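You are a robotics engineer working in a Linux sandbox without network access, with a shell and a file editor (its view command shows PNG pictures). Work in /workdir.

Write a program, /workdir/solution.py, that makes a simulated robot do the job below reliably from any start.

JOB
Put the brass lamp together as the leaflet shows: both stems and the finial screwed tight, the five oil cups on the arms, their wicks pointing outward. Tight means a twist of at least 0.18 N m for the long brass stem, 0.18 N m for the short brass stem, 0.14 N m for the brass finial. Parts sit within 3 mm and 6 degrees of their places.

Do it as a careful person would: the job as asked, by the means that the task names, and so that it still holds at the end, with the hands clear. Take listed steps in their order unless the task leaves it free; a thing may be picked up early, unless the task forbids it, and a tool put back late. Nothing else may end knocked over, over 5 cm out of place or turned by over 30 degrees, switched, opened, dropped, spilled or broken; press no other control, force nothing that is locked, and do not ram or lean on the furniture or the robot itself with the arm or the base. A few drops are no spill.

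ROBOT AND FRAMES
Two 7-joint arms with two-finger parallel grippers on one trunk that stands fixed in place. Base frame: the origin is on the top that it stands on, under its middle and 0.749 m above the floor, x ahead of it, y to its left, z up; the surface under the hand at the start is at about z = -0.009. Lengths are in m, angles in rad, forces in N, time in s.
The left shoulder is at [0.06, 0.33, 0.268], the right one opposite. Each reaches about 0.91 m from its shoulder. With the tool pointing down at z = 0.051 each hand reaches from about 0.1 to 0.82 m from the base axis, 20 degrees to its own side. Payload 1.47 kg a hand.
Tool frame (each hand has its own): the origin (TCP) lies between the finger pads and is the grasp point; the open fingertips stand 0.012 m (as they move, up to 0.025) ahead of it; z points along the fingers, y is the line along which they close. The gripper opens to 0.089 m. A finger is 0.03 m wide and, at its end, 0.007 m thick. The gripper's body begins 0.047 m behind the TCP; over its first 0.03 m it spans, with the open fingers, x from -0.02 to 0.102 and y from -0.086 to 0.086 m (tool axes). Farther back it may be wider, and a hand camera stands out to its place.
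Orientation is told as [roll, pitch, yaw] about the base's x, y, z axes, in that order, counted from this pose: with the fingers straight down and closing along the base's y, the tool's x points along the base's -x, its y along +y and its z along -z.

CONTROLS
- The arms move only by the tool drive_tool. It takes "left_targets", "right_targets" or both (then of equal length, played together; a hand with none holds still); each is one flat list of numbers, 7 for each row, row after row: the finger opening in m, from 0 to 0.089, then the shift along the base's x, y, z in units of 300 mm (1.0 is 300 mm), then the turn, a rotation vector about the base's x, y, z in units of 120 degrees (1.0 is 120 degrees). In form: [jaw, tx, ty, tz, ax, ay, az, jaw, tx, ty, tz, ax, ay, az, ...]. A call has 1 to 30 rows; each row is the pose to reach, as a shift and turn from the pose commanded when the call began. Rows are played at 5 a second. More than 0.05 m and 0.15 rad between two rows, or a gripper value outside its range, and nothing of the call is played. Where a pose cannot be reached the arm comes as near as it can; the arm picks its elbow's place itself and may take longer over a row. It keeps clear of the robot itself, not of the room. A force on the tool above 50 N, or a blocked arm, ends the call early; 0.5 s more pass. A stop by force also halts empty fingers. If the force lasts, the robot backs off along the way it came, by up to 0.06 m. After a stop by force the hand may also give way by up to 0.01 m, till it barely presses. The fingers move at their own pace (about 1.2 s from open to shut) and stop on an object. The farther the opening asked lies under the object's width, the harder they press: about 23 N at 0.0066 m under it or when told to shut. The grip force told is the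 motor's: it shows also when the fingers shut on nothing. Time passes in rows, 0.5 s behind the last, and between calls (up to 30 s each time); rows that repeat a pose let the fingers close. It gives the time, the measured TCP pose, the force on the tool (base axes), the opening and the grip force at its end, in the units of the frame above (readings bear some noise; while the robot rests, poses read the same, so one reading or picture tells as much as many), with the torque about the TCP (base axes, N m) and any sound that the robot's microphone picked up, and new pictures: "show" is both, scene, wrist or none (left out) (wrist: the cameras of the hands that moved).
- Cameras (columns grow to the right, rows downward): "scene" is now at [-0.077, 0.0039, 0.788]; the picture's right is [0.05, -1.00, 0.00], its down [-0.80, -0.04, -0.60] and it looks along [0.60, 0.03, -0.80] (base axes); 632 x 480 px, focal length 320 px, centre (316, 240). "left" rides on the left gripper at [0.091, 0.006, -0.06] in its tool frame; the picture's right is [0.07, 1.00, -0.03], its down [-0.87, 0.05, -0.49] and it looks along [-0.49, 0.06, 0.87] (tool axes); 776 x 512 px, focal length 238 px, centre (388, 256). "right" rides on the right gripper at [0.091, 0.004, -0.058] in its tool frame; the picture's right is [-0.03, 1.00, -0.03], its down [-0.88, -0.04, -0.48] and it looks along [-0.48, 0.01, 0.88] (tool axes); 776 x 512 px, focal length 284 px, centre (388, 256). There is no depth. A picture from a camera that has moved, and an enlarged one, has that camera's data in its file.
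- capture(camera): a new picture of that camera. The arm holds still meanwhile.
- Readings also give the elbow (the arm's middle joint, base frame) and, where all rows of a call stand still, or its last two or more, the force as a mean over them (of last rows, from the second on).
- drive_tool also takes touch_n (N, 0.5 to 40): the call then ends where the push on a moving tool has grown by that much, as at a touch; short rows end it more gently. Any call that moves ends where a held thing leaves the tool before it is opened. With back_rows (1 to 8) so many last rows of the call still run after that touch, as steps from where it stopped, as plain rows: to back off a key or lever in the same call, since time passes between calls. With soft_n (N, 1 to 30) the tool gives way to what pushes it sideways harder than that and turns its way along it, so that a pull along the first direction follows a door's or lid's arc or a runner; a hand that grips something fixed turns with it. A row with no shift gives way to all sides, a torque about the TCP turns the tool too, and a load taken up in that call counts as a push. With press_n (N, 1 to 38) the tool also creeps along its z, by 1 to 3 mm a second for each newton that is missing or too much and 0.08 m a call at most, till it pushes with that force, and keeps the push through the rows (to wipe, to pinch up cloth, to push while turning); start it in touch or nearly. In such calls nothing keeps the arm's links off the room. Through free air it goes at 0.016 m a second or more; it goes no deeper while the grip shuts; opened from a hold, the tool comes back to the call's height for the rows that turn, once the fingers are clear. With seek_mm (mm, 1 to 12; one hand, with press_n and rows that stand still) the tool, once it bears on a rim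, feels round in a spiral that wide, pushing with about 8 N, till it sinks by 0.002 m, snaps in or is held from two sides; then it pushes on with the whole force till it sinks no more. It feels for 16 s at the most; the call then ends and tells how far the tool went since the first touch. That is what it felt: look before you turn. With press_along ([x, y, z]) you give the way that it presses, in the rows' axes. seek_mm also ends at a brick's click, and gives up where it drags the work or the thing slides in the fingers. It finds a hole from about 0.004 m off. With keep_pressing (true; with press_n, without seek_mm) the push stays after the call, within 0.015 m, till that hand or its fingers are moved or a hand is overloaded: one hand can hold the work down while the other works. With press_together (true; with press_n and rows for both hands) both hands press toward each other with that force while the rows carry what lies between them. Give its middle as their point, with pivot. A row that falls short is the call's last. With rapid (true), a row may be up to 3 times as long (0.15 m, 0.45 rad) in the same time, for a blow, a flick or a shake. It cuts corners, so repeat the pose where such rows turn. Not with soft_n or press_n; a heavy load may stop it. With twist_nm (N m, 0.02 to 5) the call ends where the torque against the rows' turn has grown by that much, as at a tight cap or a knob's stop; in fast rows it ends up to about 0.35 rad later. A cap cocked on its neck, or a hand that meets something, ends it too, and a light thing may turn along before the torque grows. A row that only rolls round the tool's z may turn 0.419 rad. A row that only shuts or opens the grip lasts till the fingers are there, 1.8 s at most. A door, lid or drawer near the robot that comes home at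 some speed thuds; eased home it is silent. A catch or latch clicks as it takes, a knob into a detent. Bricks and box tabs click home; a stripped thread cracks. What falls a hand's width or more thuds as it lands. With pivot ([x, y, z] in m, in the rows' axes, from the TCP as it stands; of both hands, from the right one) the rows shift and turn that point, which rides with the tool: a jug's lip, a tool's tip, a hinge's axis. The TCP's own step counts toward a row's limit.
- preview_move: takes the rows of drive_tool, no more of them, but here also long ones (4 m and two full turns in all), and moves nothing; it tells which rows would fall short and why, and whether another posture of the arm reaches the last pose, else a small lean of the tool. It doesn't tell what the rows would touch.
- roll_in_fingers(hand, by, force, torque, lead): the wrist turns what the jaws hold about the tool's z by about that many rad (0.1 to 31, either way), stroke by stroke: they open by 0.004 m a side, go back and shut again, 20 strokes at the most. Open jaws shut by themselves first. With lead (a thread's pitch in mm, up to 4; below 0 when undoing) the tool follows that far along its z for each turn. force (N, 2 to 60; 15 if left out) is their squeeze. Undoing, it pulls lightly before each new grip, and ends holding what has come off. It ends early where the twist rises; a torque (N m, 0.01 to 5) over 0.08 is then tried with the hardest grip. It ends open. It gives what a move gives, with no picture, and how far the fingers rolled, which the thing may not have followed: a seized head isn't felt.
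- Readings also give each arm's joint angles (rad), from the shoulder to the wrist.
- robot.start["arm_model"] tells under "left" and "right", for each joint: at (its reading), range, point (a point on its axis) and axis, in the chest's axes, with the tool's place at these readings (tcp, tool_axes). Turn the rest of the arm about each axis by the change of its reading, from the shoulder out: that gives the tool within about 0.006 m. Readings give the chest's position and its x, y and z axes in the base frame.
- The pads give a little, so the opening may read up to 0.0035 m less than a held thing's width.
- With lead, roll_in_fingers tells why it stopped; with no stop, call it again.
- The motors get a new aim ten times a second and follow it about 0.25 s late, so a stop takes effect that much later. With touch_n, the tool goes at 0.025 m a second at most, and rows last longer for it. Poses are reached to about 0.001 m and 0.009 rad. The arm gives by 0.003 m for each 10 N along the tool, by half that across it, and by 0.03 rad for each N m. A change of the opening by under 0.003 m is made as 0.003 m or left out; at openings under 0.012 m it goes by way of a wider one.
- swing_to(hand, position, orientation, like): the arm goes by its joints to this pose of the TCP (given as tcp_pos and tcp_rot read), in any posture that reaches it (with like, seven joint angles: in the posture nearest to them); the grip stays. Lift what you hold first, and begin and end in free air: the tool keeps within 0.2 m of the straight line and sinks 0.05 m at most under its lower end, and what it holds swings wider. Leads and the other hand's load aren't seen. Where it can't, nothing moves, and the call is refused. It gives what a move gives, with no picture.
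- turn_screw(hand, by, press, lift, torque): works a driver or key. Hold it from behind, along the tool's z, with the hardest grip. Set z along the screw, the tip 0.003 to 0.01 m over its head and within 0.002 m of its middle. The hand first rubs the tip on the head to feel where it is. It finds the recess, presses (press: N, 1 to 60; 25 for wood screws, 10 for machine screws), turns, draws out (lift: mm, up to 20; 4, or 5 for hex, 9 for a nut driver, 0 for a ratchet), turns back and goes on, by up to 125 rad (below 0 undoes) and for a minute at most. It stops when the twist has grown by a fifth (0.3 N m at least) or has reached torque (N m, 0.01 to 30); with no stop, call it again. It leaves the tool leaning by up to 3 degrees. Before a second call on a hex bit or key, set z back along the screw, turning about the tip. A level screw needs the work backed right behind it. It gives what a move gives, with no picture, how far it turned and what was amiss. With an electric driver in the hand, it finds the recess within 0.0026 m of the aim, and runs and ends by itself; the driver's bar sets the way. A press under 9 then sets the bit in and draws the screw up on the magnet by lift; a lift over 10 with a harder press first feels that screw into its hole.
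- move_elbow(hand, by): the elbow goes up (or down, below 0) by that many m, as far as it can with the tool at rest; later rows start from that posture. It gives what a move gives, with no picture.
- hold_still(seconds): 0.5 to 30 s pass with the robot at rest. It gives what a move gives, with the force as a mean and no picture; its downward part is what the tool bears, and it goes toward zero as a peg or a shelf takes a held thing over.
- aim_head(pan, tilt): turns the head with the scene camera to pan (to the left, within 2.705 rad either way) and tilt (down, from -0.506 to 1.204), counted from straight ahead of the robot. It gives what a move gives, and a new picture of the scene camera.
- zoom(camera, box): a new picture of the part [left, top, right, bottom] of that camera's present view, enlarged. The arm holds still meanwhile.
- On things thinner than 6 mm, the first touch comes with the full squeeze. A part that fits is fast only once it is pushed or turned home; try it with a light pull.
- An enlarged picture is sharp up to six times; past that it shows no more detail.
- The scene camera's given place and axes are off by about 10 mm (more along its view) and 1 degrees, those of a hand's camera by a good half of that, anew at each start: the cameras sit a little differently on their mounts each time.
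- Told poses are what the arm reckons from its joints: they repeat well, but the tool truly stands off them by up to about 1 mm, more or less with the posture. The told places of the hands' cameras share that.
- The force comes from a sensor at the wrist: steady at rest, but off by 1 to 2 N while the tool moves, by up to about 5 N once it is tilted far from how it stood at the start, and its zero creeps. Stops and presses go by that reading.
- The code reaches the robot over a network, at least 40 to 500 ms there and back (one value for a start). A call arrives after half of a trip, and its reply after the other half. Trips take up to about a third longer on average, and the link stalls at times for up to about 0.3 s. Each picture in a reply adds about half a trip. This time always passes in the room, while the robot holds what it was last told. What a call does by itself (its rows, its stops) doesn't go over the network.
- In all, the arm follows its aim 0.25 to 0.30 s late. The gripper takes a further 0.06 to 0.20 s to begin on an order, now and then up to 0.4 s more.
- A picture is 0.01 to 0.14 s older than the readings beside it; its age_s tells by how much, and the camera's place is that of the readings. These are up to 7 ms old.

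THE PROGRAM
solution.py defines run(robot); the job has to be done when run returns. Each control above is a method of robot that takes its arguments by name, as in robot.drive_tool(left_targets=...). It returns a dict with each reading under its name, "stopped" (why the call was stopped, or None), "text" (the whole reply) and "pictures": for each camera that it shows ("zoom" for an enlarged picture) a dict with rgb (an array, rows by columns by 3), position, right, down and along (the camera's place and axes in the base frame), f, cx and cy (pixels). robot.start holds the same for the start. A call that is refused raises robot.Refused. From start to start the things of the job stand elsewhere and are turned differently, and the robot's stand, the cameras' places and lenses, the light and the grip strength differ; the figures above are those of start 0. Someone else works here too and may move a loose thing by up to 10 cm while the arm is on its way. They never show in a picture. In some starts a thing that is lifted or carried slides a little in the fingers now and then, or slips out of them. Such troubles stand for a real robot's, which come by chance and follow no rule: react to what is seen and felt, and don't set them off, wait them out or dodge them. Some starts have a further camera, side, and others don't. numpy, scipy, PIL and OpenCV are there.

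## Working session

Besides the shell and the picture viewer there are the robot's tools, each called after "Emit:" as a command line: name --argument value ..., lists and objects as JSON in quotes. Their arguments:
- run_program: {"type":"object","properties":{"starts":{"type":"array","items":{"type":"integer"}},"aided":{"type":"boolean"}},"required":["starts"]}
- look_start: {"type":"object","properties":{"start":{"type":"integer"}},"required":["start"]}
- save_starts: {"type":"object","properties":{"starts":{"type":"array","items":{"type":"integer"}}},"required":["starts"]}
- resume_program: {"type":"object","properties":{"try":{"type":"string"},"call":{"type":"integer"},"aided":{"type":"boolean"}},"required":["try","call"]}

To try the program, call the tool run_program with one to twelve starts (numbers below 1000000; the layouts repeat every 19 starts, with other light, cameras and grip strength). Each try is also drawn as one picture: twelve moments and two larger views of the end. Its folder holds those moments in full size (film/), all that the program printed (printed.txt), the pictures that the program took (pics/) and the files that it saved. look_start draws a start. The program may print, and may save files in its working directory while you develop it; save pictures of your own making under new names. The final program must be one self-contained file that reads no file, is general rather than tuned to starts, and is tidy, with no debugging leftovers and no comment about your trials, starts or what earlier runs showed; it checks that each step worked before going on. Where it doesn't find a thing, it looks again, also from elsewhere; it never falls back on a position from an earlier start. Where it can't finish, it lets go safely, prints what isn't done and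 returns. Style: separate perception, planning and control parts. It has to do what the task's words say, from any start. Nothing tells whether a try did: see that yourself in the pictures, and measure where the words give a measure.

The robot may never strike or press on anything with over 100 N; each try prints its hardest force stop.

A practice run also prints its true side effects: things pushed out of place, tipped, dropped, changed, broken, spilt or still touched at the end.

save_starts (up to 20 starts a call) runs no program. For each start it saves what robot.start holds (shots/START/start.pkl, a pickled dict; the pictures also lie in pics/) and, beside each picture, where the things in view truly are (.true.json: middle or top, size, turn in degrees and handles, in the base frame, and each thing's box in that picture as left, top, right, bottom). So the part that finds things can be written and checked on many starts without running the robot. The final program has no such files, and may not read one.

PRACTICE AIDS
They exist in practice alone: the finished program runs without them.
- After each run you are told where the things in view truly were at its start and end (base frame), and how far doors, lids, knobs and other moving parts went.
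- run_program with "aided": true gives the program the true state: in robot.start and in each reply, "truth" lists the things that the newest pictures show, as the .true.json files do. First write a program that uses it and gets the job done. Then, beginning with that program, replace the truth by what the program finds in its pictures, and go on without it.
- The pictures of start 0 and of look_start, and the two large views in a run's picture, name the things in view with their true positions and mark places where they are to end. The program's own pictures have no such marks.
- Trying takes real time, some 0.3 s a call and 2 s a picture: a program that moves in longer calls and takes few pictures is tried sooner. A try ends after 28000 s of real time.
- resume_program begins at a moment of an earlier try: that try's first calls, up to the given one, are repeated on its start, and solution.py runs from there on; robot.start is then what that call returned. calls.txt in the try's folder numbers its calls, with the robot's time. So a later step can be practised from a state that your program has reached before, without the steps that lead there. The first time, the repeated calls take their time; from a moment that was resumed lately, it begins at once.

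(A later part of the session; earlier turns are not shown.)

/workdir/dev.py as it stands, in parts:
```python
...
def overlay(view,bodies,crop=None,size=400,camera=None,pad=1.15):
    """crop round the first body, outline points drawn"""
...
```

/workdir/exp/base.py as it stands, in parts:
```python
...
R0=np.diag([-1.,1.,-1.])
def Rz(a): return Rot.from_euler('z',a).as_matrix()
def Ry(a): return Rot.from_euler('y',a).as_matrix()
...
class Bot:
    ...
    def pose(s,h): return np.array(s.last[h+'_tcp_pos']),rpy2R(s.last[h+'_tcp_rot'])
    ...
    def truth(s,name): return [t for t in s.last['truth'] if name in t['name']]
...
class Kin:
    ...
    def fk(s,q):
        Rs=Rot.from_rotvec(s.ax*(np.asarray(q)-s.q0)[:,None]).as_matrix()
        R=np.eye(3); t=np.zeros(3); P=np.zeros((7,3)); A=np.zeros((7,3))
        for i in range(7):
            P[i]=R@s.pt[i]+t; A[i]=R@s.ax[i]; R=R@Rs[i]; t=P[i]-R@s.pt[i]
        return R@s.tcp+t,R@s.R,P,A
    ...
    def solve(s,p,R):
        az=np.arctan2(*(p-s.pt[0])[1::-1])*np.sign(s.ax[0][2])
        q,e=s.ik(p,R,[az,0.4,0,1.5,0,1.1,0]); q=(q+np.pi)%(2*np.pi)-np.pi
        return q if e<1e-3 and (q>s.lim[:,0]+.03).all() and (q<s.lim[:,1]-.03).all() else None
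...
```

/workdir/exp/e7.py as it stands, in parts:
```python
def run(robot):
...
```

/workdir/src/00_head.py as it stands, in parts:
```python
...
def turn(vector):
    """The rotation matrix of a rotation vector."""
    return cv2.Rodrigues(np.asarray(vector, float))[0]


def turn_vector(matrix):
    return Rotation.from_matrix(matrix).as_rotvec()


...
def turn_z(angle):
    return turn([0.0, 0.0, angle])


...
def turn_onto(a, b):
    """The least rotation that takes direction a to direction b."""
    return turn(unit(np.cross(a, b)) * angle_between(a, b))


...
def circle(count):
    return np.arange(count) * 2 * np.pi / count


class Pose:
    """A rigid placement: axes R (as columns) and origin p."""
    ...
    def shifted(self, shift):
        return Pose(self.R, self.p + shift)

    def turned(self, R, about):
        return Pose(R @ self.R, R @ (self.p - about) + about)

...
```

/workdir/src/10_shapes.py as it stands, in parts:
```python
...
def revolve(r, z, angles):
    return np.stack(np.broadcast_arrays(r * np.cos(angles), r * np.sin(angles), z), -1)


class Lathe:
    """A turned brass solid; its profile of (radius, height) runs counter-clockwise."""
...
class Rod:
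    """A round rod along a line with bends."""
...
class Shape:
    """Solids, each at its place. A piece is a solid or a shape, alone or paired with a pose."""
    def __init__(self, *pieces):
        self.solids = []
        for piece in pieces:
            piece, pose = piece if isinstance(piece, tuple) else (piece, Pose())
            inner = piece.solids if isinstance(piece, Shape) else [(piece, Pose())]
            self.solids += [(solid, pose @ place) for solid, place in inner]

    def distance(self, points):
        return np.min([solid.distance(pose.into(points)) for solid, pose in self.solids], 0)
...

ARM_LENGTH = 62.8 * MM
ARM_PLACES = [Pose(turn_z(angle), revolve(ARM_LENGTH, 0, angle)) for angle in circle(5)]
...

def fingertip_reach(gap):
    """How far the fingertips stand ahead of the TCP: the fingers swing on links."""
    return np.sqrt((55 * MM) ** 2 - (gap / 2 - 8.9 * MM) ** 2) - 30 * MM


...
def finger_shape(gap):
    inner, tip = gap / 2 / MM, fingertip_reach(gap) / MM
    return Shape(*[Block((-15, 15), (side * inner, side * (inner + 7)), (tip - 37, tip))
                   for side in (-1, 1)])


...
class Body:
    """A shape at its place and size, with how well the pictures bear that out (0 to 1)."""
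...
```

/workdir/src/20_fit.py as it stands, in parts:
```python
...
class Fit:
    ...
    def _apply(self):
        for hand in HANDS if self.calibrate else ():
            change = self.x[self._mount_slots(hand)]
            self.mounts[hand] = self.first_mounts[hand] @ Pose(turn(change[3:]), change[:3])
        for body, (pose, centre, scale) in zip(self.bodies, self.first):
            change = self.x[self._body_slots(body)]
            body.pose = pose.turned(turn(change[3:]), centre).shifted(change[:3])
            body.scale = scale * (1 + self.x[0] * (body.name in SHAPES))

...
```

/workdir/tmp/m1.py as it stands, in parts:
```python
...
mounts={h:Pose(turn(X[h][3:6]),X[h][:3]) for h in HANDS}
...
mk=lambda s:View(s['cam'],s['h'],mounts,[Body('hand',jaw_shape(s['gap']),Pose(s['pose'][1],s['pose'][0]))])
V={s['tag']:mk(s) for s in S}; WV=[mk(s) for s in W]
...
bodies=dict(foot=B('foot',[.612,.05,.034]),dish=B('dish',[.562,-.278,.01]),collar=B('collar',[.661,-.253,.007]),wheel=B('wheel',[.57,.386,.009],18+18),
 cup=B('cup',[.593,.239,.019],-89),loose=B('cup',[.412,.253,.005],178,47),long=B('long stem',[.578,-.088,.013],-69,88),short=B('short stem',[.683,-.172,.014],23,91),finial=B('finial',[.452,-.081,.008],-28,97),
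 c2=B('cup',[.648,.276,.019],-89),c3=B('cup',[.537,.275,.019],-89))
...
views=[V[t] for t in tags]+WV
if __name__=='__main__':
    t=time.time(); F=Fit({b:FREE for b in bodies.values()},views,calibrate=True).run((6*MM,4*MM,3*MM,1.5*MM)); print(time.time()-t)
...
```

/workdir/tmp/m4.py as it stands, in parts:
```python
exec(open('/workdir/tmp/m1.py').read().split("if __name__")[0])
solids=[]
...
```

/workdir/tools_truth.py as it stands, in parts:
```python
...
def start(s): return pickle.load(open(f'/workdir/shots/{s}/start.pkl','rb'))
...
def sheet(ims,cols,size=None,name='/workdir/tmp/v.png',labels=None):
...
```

View /workdir/tmp/v.png

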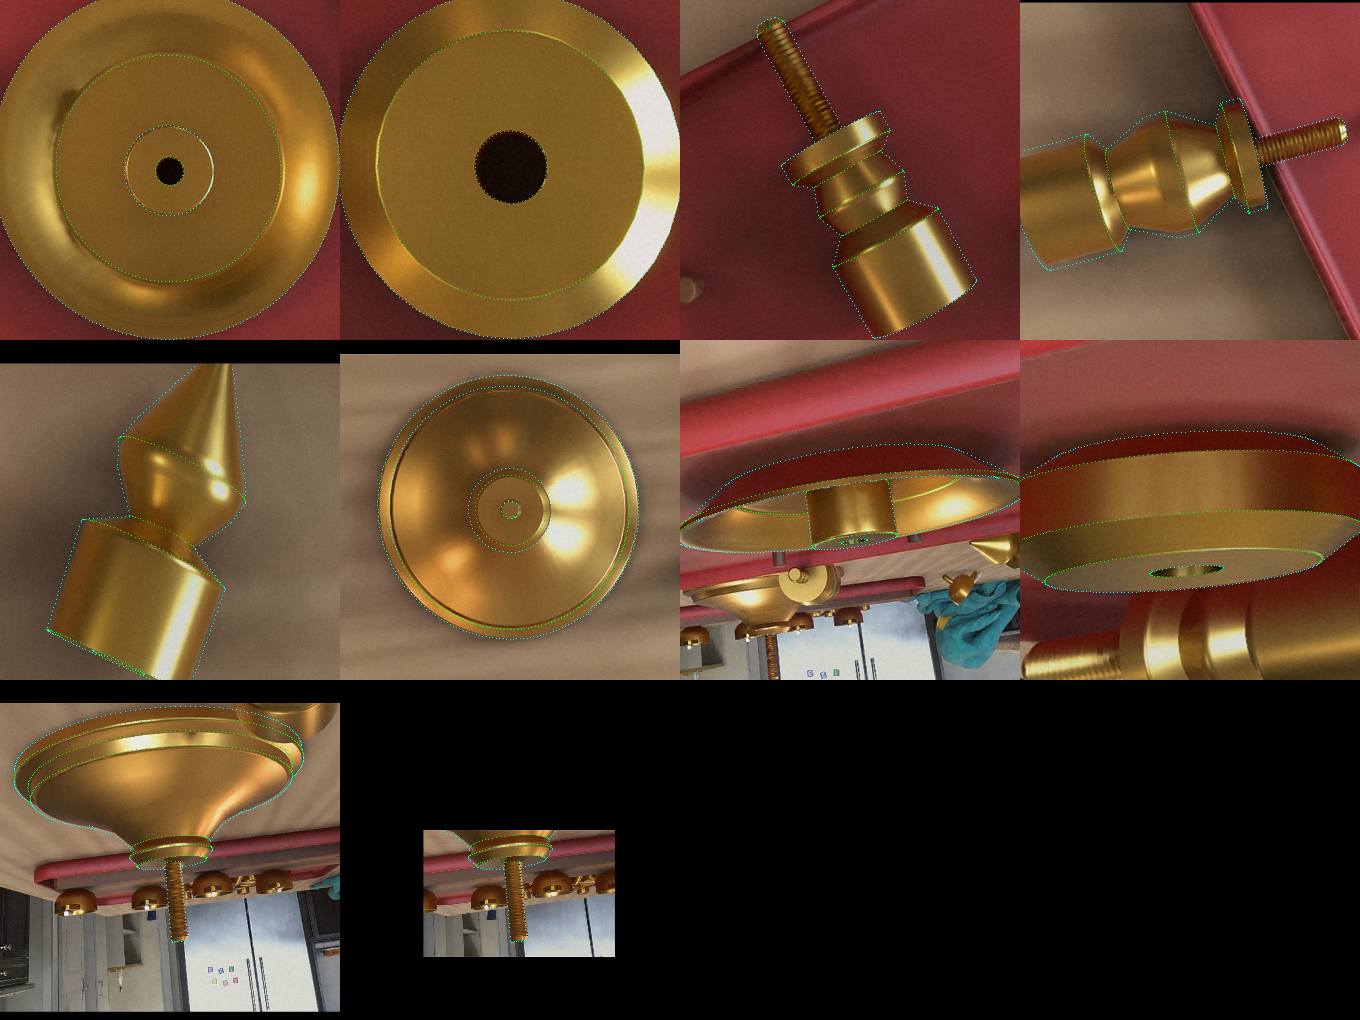

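```bash
cd /workdir && python - <<'E'
s=open('src/20_fit.py').read()
s=s.replace('''            body.pose = pose.turned(turn(change[3:]), centre).shifted(change[:3])
''','''            R = turn(change[3:])
            R = turn_onto(pose.z, R @ pose.z) if body.shape.round else R
            body.pose = pose.turned(R, centre).shifted(change[:3])
''')
open('src/20_fit.py','w').write(s)
s=open('src/10_shapes.py').read()
s=s.replace('''for solid, place in inner]
''','''for solid, place in inner]
        self.round = all(isinstance(solid, Lathe) for solid, _ in self.solids)
''')
open('src/10_shapes.py','w').write(s)
E
rm -f tmp/v.png && python tmp/m4.py
```

```text
foot [0.6126 0.0498 0.0342] -0.0033 0.1 0.61
dish [ 0.5614 -0.2785  0.0115] 0.0015 0.0 0.65
collar [ 0.6608 -0.2531  0.0082] 0.0012 0.2 0.66
wheel [0.5773 0.3861 0.0102] 0.0012 0.1 0.64
cup [0.5929 0.2392 0.0221] 0.005 0.1 0.6
loose [0.4099 0.2542 0.0059] -0.0014 47.0 0.51
long [ 0.5778 -0.0884  0.0134] 0.012 88.3 0.56
short [ 0.6828 -0.1729  0.0145] 0.0155 90.9 0.56
finial [ 0.4522 -0.0816  0.0089] 0.0127 97.0 0.52
c2 [0.6486 0.2763 0.022 ] 0.005 0.2 0.57
c3 [0.5368 0.2753 0.0222] 0.0051 0.2 0.55
[ 3.7561  4.673  -9.5029] [-0.1274 -0.1008  0.3625]
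[0.8669 2.9824 3.7743] [-0.1685  0.3096  0.9012]
foot [(0.0, 0.0), (65.0, 0.0), (65.0, 4.6), (58.9, 7.1), (56.8, 12.3), (40.0, 18.1), (23.9, 26.5), (16.3, 34.6), (18.0, 38.1), (14.3, 42.6), (3.2, 42.6), (3.2, 73.5), (2.9, 75.0), (0.0, 75.0)] 0
dish [(4.3, 0.0), (41.1, 0.0), (56.9, 11.6), (56.9, 13.2), (52.1, 10.8), (40.0, 2.3), (14.1, 2.3), (14.1, 20.0), (4.2, 20.0), (4.2, 0.0)] 0
long stem [(0.0, 14.0), (4.4, 14.0), (4.4, 1.2), (5.3, 0.0), (15.0, 0.0), (15.0, 20.3), (10.3, 24.4), (15.6, 37.2), (15.6, 42.6), (9.4, 55.0), (14.1, 57.9), (14.1, 63.3), (3.5, 63.3), (3.5, 88.0), (3.0, 89.6), (0.0, 89.6)] 0
collar [(4.4, 0.0), (16.4, 0.0), (21.2, 3.4), (21.2, 10.5), (16.2, 14.0), (4.3, 14.0), (4.3, 0.0)] 0
short stem [(0.0, 14.0), (4.2, 14.0), (4.2, 1.1), (5.4, 0.0), (14.1, 0.0), (14.1, 20.1), (8.7, 25.4), (11.3, 31.9), (8.9, 38.7), (13.0, 41.8), (13.0, 46.9), (3.6, 46.9), (3.6, 75.5), (2.7, 77.2), (0.0, 77.2)] 0
wheel [(4.3, 0.0), (13.1, 0.0), (13.1, 17.8), (4.1, 17.8), (4.1, 0.0)] 0
wheel [(-51.1, -0.0, 9.2), (-43.0, -0.0, 12.7), (-34.9, -0.0, 11.5), (-20.9, -0.0, 4.9), (-7.0, 0.0, 7.9)] 5.9579885104259525
wheel [(0.0, 0.0), (7.4, 0.0), (7.4, 17.7), (4.6, 17.7), (3.3, 16.3), (3.3, 5.0), (0.0, 5.0)] 0
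finial [(0.0, 14.0), (4.2, 14.0), (4.2, 0.7), (5.3, 0.0), (13.4, 0.0), (13.4, 19.9), (5.9, 24.2), (10.6, 31.5), (11.6, 35.2), (9.7, 39.4), (0.7, 57.0), (0.0, 57.0)] 0
cup [(0.0, 0.0), (1.8, 0.0), (2.9, 1.0), (2.9, 10.5), (4.8, 11.7), (13.0, 15.3), (16.7, 20.8), (16.7, 30.0), (15.3, 30.0), (15.3, 22.5), (12.1, 16.9), (0.0, 16.9)] 0
cup [(15.2, -5.4, 27.5), (25.5, 0.0, 27.6), (15.2, 5.4, 27.5)] 3.903603977703251
cup [(-2.9, 0.0, 19.3), (8.5, 0.0, 22.5), (14.9, -0.0, 31.8), (27.0, 0.0, 32.8)] 3.57700646093854
0.06295394920888125
view shifts [0.3517 0.576  0.4618]
```

```bash
cd /workdir && python - <<'E'
s=open('src/10_shapes.py').read()
a=s.index("ARM_LENGTH ="); b=s.index("def fingertip_reach")
s=s[:a]+'''ARM_PLACES = [Pose(turn_z(angle), revolve(62.9 * MM, 0, angle)) for angle in circle(5)]
SOCKET = Lathe((0, 0), (7.4, 0), (7.4, 17.8), (4.6, 17.8), (3.3, 16.4), (3.3, 5), (0, 5))
ARM = Rod(5.9, (-51, 0, 9.2), (-43, 0, 12.7), (-35, 0, 11.5), (-21, 0, 4.9), (-7, 0, 7.9))
NUT = (0, 14), (4.2, 14), (4.2, 1), (5.3, 0)
SHAPES = {
    "foot": Shape(Lathe((0, 0), (65, 0), (65, 4.6), (59, 7), (57.4, 12.2), (40, 18.1), (23.9, 26.7),
                        (16.3, 34.6), (18, 38.1), (14.3, 42.5), (3.6, 42.5), (3.6, 73.7), (2.7, 75), (0, 75))),
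    "dish": Shape(Lathe((4.3, 0), (41.4, 0), (56.8, 11.6), (56.8, 13.2), (52, 11), (39.4, 2.3),
                        (14.1, 2.3), (14.1, 20), (4.3, 20), (4.3, 0))),
    "long stem": Shape(Lathe(*NUT, (15.1, 0), (15.1, 20.3), (10.3, 24.4), (15.6, 37.2), (15.6, 42.6),
                             (9.4, 55), (14.1, 57.9), (14.1, 63.3), (3.6, 63.3), (3.6, 88.2), (2.7, 89.5),
                             (0, 89.5))),
    "collar": Shape(Lathe((4.3, 0), (16.3, 0), (21.2, 3.4), (21.2, 10.5), (16.2, 14), (4.3, 14), (4.3, 0))),
    "short stem": Shape(Lathe(*NUT, (14.1, 0), (14.1, 20.1), (8.7, 25.4), (11.3, 31.9), (8.9, 38.7),
                              (13, 41.8), (13, 46.9), (3.6, 46.9), (3.6, 75.9), (2.7, 77.2), (0, 77.2))),
    "wheel": Shape(Lathe((4.3, 0), (13.1, 0), (13.1, 17.9), (4.3, 17.9), (4.3, 0)),
                   *[(Shape(ARM, SOCKET), place) for place in ARM_PLACES]),
    "finial": Shape(Lathe(*NUT, (13.4, 0), (13.4, 19.9), (5.9, 24.2), (10.6, 31.5), (11.6, 35.2),
                          (9.7, 39.4), (0.7, 57), (0, 57))),
    "cup": Shape(Lathe((0, 0), (1.8, 0), (2.9, 1.3), (2.9, 10.9), (13, 15.3), (16.7, 20.8), (16.7, 30),
                       (15.3, 30), (15.3, 22.5), (12.1, 16.9), (0, 16.9)),
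                 Rod(3.9, (15.2, -5.4, 27.5), (25.5, 0, 27.5), (15.2, 5.4, 27.5)),
                 Rod(3.5, (-2.9, 0, 19.3), (8.5, 0, 22.5), (14.9, 0, 31.8), (27, 0, 32.8), brass=False)),
}


'''+s[b:]
open('src/10_shapes.py','w').write(s)
E
cat > tmp/reach.py <<'E'
import sys; sys.path.insert(0,'/workdir')
from tools_truth import *
exec(open('exp/base.py').read())
st=start(0); K={h:Kin(st,h) for h in('left','right')}
k=K['left']; print(k.lim.T); x,R,P,A=k.fk(np.zeros(7)); print(x-P[0],R); print(P-[.06,.33,0]); print(A)
def reach(z,tilt=0):
    r=.4
    while K['left'].solve(np.array([.06+r,.33,z]),Ry(-tilt)@Rz(np.pi)@R0) is not None: r+=.005
    return round(r-.005,3)
for z in(.02,.12,.18,.22,.25,.28,.32,.36): print(z,[reach(z,np.radians(t)) for t in(-70,-45,-20,0,15,30,45,70,90)])
names=set()
for s in range(19):
    T=truth(s); names|={t['name'] for t in T}; f=[t for t in T if 'foot' in t['name']]
    st=start(s)
    if f: c=np.array(f[0]['centre']); print(s,c[:2],'L %.3f R %.3f'%(np.hypot(*(c[:2]-[.06,.33])),np.hypot(*(c[:2]-[.06,-.33]))),st['left_tcp_pos'],st['right_tcp_pos'],st['left_tcp_rot'],st['right_tcp_rot'])
print(names)
E
python tmp/reach.py
```

```text
[[-3.0543 -2.0246 -3.0543 -0.0524 -3.0543 -1.6581 -3.0543]
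 [ 3.0543  2.0595  3.0543  3.1591  3.0543  3.1067  3.0543]]
[-0.1012 -0.0001  0.8823] [[-1.      0.     -0.    ]
 [-0.     -1.      0.0001]
 [-0.      0.0001  1.    ]]
[[ 0.      0.0001  0.2682]
 [ 0.      0.0001  0.2682]
 [ 0.      0.0001  0.5612]
 [ 0.0525  0.0001  0.5612]
 [-0.025   0.0001  0.9037]
 [-0.025   0.0001  0.9037]
 [-0.101   0.      1.0007]]
[[ 0.      0.     -1.    ]
 [ 0.      1.      0.    ]
 [ 0.0001 -0.     -1.    ]
 [ 0.      1.     -0.0001]
 [ 0.0001 -0.0001 -1.    ]
 [ 0.0001  1.     -0.    ]
 [ 0.     -0.0001 -1.    ]]
0.02 [0.435, 0.525, 0.635, 0.725, 0.785, 0.835, 0.865, 0.395, 0.395]
0.12 [0.44, 0.52, 0.625, 0.715, 0.78, 0.835, 0.875, 0.395, 0.395]
0.18 [0.44, 0.51, 0.61, 0.705, 0.77, 0.83, 0.875, 0.9, 0.395]
0.22 [0.435, 0.5, 0.6, 0.695, 0.76, 0.825, 0.87, 0.905, 0.395]
0.25 [0.425, 0.49, 0.59, 0.68, 0.755, 0.82, 0.87, 0.395, 0.395]
0.28 [0.42, 0.48, 0.575, 0.67, 0.745, 0.81, 0.86, 0.905, 0.89]
0.32 [0.405, 0.465, 0.555, 0.65, 0.725, 0.795, 0.855, 0.9, 0.895]
0.36 [0.395, 0.44, 0.535, 0.63, 0.705, 0.78, 0.84, 0.895, 0.895]
0 [0.546 0.081] L 0.546 R 0.636 [0.4882, 0.4157, 0.2647] [0.4535, -0.0893, 0.2808] [0.0, 0.0, 0.0] [0.0, 0.0, 0.0]
1 [0.612 0.05 ] L 0.619 R 0.670 [0.3908, 0.2489, 0.2989] [0.4988, -0.0473, 0.2621] [0.0, 0.0, 0.002] [0.0, 0.0, 0.002]
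2 [0.681 0.017] L 0.695 R 0.711 [0.3988, 0.2344, 0.264] [0.4487, -0.1139, 0.2533] [0.001, 0.0, 0.0] [0.002, 0.0, -0.004]
3 [0.49  0.024] L 0.528 R 0.557 [0.3797, 0.2644, 0.3431] [0.4574, -0.0698, 0.2482] [0.0, -0.002, 0.0] [0.0, 0.0, 0.0]
4 [0.514 0.   ] L 0.561 R 0.561 [0.4654, 0.3327, 0.3095] [0.3856, -0.0685, 0.3076] [0.0, 0.0, 0.0] [0.0, 0.0, -0.001]
5 [0.629 0.104] L 0.612 R 0.716 [0.4422, 0.3774, 0.2836] [0.3867, -0.0611, 0.3287] [0.0, 0.0, 0.0] [0.0, 0.0, 0.0]
6 [0.501 0.027] L 0.535 R 0.567 [0.3684, 0.2804, 0.307] [0.3887, -0.0479, 0.2882] [-0.002, 0.0, 0.002] [0.0, 0.0, 0.0]
7 [0.584 0.039] L 0.599 R 0.641 [0.4969, 0.4344, 0.3042] [0.3874, -0.0592, 0.3036] [0.0, 0.0, -0.002] [0.002, 0.0, -0.002]
8 [0.527 0.135] L 0.506 R 0.659 [0.4891, 0.4289, 0.2573] [0.5134, 0.0173, 0.296] [-0.002, 0.003, 0.0] [0.002, 0.004, -0.004]
9 [ 0.623 -0.008] L 0.657 R 0.649 [0.3869, 0.2537, 0.3419] [0.4471, -0.1206, 0.2546] [0.0, 0.002, 0.0] [0.0, 0.0, 0.0]
10 [0.572 0.023] L 0.597 R 0.622 [0.3844, 0.2578, 0.3453] [0.3711, -0.1259, 0.3333] [0.0, 0.0, 0.0] [0.0, 0.0, 0.0]
11 [0.574 0.097] L 0.564 R 0.668 [0.47, 0.4353, 0.2531] [0.4597, -0.054, 0.2515] [0.0, 0.0, 0.0] [0.0, 0.0, 0.0]
12 [ 0.465 -0.039] L 0.548 R 0.499 [0.3576, 0.1585, 0.3156] [0.4252, -0.1839, 0.2855] [0.0, 0.0, -0.002] [-0.002, 0.002, -0.001]
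13 [0.596 0.091] L 0.587 R 0.682 [0.4436, 0.3729, 0.2831] [0.3879, -0.0581, 0.301] [0.0, 0.0, 0.0] [0.0, -0.002, -0.002]
14 [0.634 0.021] L 0.652 R 0.673 [0.4009, 0.231, 0.2793] [0.3811, -0.0912, 0.29] [0.0, 0.0, 0.0] [0.002, 0.0, -0.002]
15 [ 0.529 -0.014] L 0.582 R 0.566 [0.3885, 0.2517, 0.291] [0.4484, -0.1135, 0.2854] [0.0, 0.002, 0.0] [0.0, 0.0, 0.0]
16 [ 0.603 -0.005] L 0.638 R 0.633 [0.4391, 0.3035, 0.2637] [0.3721, -0.122, 0.329] [0.0, 0.0, 0.002] [0.0, 0.0, 0.002]
17 [ 0.581 -0.01 ] L 0.622 R 0.611 [0.401, 0.2312, 0.3281] [0.3871, -0.059, 0.2959] [0.0, 0.002, -0.002] [0.0, 0.0, 0.0]
18 [0.536 0.018] L 0.569 R 0.590 [0.4161, 0.3124, 0.2555] [0.3802, -0.0942, 0.3166] [-0.004, 0.0, 0.004] [0.0, 0.0, -0.002]
{'brass oil cup', 'brass drip dish', 'red cup tray', 'brass lamp leaflet', 'brass arm wheel', 'brass collar', 'teal t-shirt', 'brass finial', 'brass lamp foot', 'long brass stem', 'red stem tray', 'short brass stem'}
```

```bash
cd /workdir && cat > tmp/m5.py <<'E'
exec(open('/workdir/tmp/m1.py').read().split("if __name__")[0])
db={b:(LEVEL[:2]+(.01,)+LEVEL[3:] if n in('foot','dish','collar') else FREE) for n,b in bodies.items()}
def rep(tag):
    print(tag,'z foot %.1f dish %.1f wheel %.1f'%tuple(bodies[n].pose.p[2]*1e3 for n in('foot','dish','wheel')),'k',round(bodies['foot'].scale,4),*[(mounts[h].p*1e3).round(1) for h in HANDS],*[np.degrees(turn_vector(mounts[h].R)).round(2) for h in HANDS])
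F=Fit(db,views,calibrate=True).run((6*MM,4*MM,3*MM,1.5*MM)); rep('all')
F=Fit(db,views,calibrate=True).run((1.5*MM,1.5*MM)); rep('all')
ims=[]
def fb(v,s):
    b=Body('fingers',finger_shape(s['gap']),v.blockers[0].pose); b.views=[v]; return b
for s in S:
    if s['tag'] in('jaw89','jaw45','jaw30','jaw0'):
        v=V[s['tag']]; b=fb(v,s); v.blockers=[]; ims.append(overlay(v,[b],size=500))
for i in(0,len(W)-1):
    v=mk(W[i]); print(v.hand); b=fb(v,W[i]); v.blockers=[]; ims.append(overlay(v,[b],size=500))
F=Fit(db,WV,calibrate=True).run((3*MM,1.5*MM,1.5*MM)); rep('wide')
sheet(ims,3)
for s in W: print(s['h'],s['pose'][0],s['pose'][1][:,2].round(2),s['pose'][1][:,0].round(2))
E
rm -f tmp/v.png; python tmp/m5.py
```

```text
all z foot -3.8 dish 1.0 wheel 0.7 k 0.9954 [ 4.   4.3 -8.2] [0.6 2.7 5.1] [-0.13 -0.1   0.37] [-0.17  0.3   0.87]
all z foot -3.8 dish 1.0 wheel 0.7 k 0.9955 [ 3.9  4.3 -8.3] [0.5 2.7 5.1] [-0.13 -0.09  0.36] [-0.18  0.31  0.86]
right
left
wide z foot -4.0 dish 1.5 wheel 0.9 k 0.9941 [ 3.9  4.3 -8.4] [0.5 2.5 5.3] [-0.12 -0.05  0.32] [-0.25  0.29  0.87]
right [ 0.5601 -0.1916  0.2204] [-0. -0. -1.] [ 1. -0.  0.]
right [ 0.5605 -0.1896  0.1506] [-0. -0. -1.] [ 0.62  0.78 -0.  ]
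right [ 0.5599 -0.1902  0.1   ] [-0.05  0.2  -0.98] [-0.23  0.95  0.2 ]
right [ 0.5602 -0.1898  0.1804] [ 0.13 -0.15 -0.98] [-0.65  0.73 -0.2 ]
right [ 0.5907 -0.1907  0.0803] [-0.  0. -1.] [ 0.98  0.2  -0.  ]
right [ 0.5595 -0.1902  0.12  ] [-0.19  0.23 -0.96] [ 0.59 -0.75 -0.3 ]
right [ 0.5604 -0.1904  0.1605] [ 0.  0. -1.] [-0.22 -0.97 -0.  ]
right [ 0.5607 -0.1902  0.09  ] [-0.13 -0.15 -0.98] [-0.65 -0.73  0.2 ]
right [ 0.4798 -0.1901  0.1502] [ 0.39  0.   -0.92] [0.92 0.   0.39]
right [ 0.66   -0.1901  0.1499] [-0.2   0.   -0.98] [ 0.98 -0.   -0.2 ]
left [0.5595 0.251  0.2206] [ 0. -0. -1.] [1. 0. 0.]
left [0.5596 0.2508 0.1508] [ 0. -0. -1.] [0.62 0.78 0.  ]
left [0.56   0.2507 0.1004] [-0.04  0.19 -0.98] [-0.22  0.96  0.2 ]
left [0.5593 0.2515 0.1804] [ 0.13 -0.15 -0.98] [-0.65  0.73 -0.2 ]
left [0.5899 0.2507 0.0805] [ 0.  0. -1.] [0.98 0.2  0.  ]
left [0.5599 0.2504 0.12  ] [-0.18  0.23 -0.96] [ 0.6  -0.75 -0.29]
left [0.5597 0.2497 0.1599] [ 0. -0. -1.] [-0.23 -0.97  0.  ]
left [0.5603 0.25   0.0901] [-0.13 -0.15 -0.98] [-0.65 -0.73  0.2 ]
left [0.4799 0.25   0.1495] [ 0.39  0.   -0.92] [0.92 0.   0.39]
left [0.6601 0.2501 0.1499] [-0.2   0.   -0.98] [ 0.98  0.01 -0.2 ]
```

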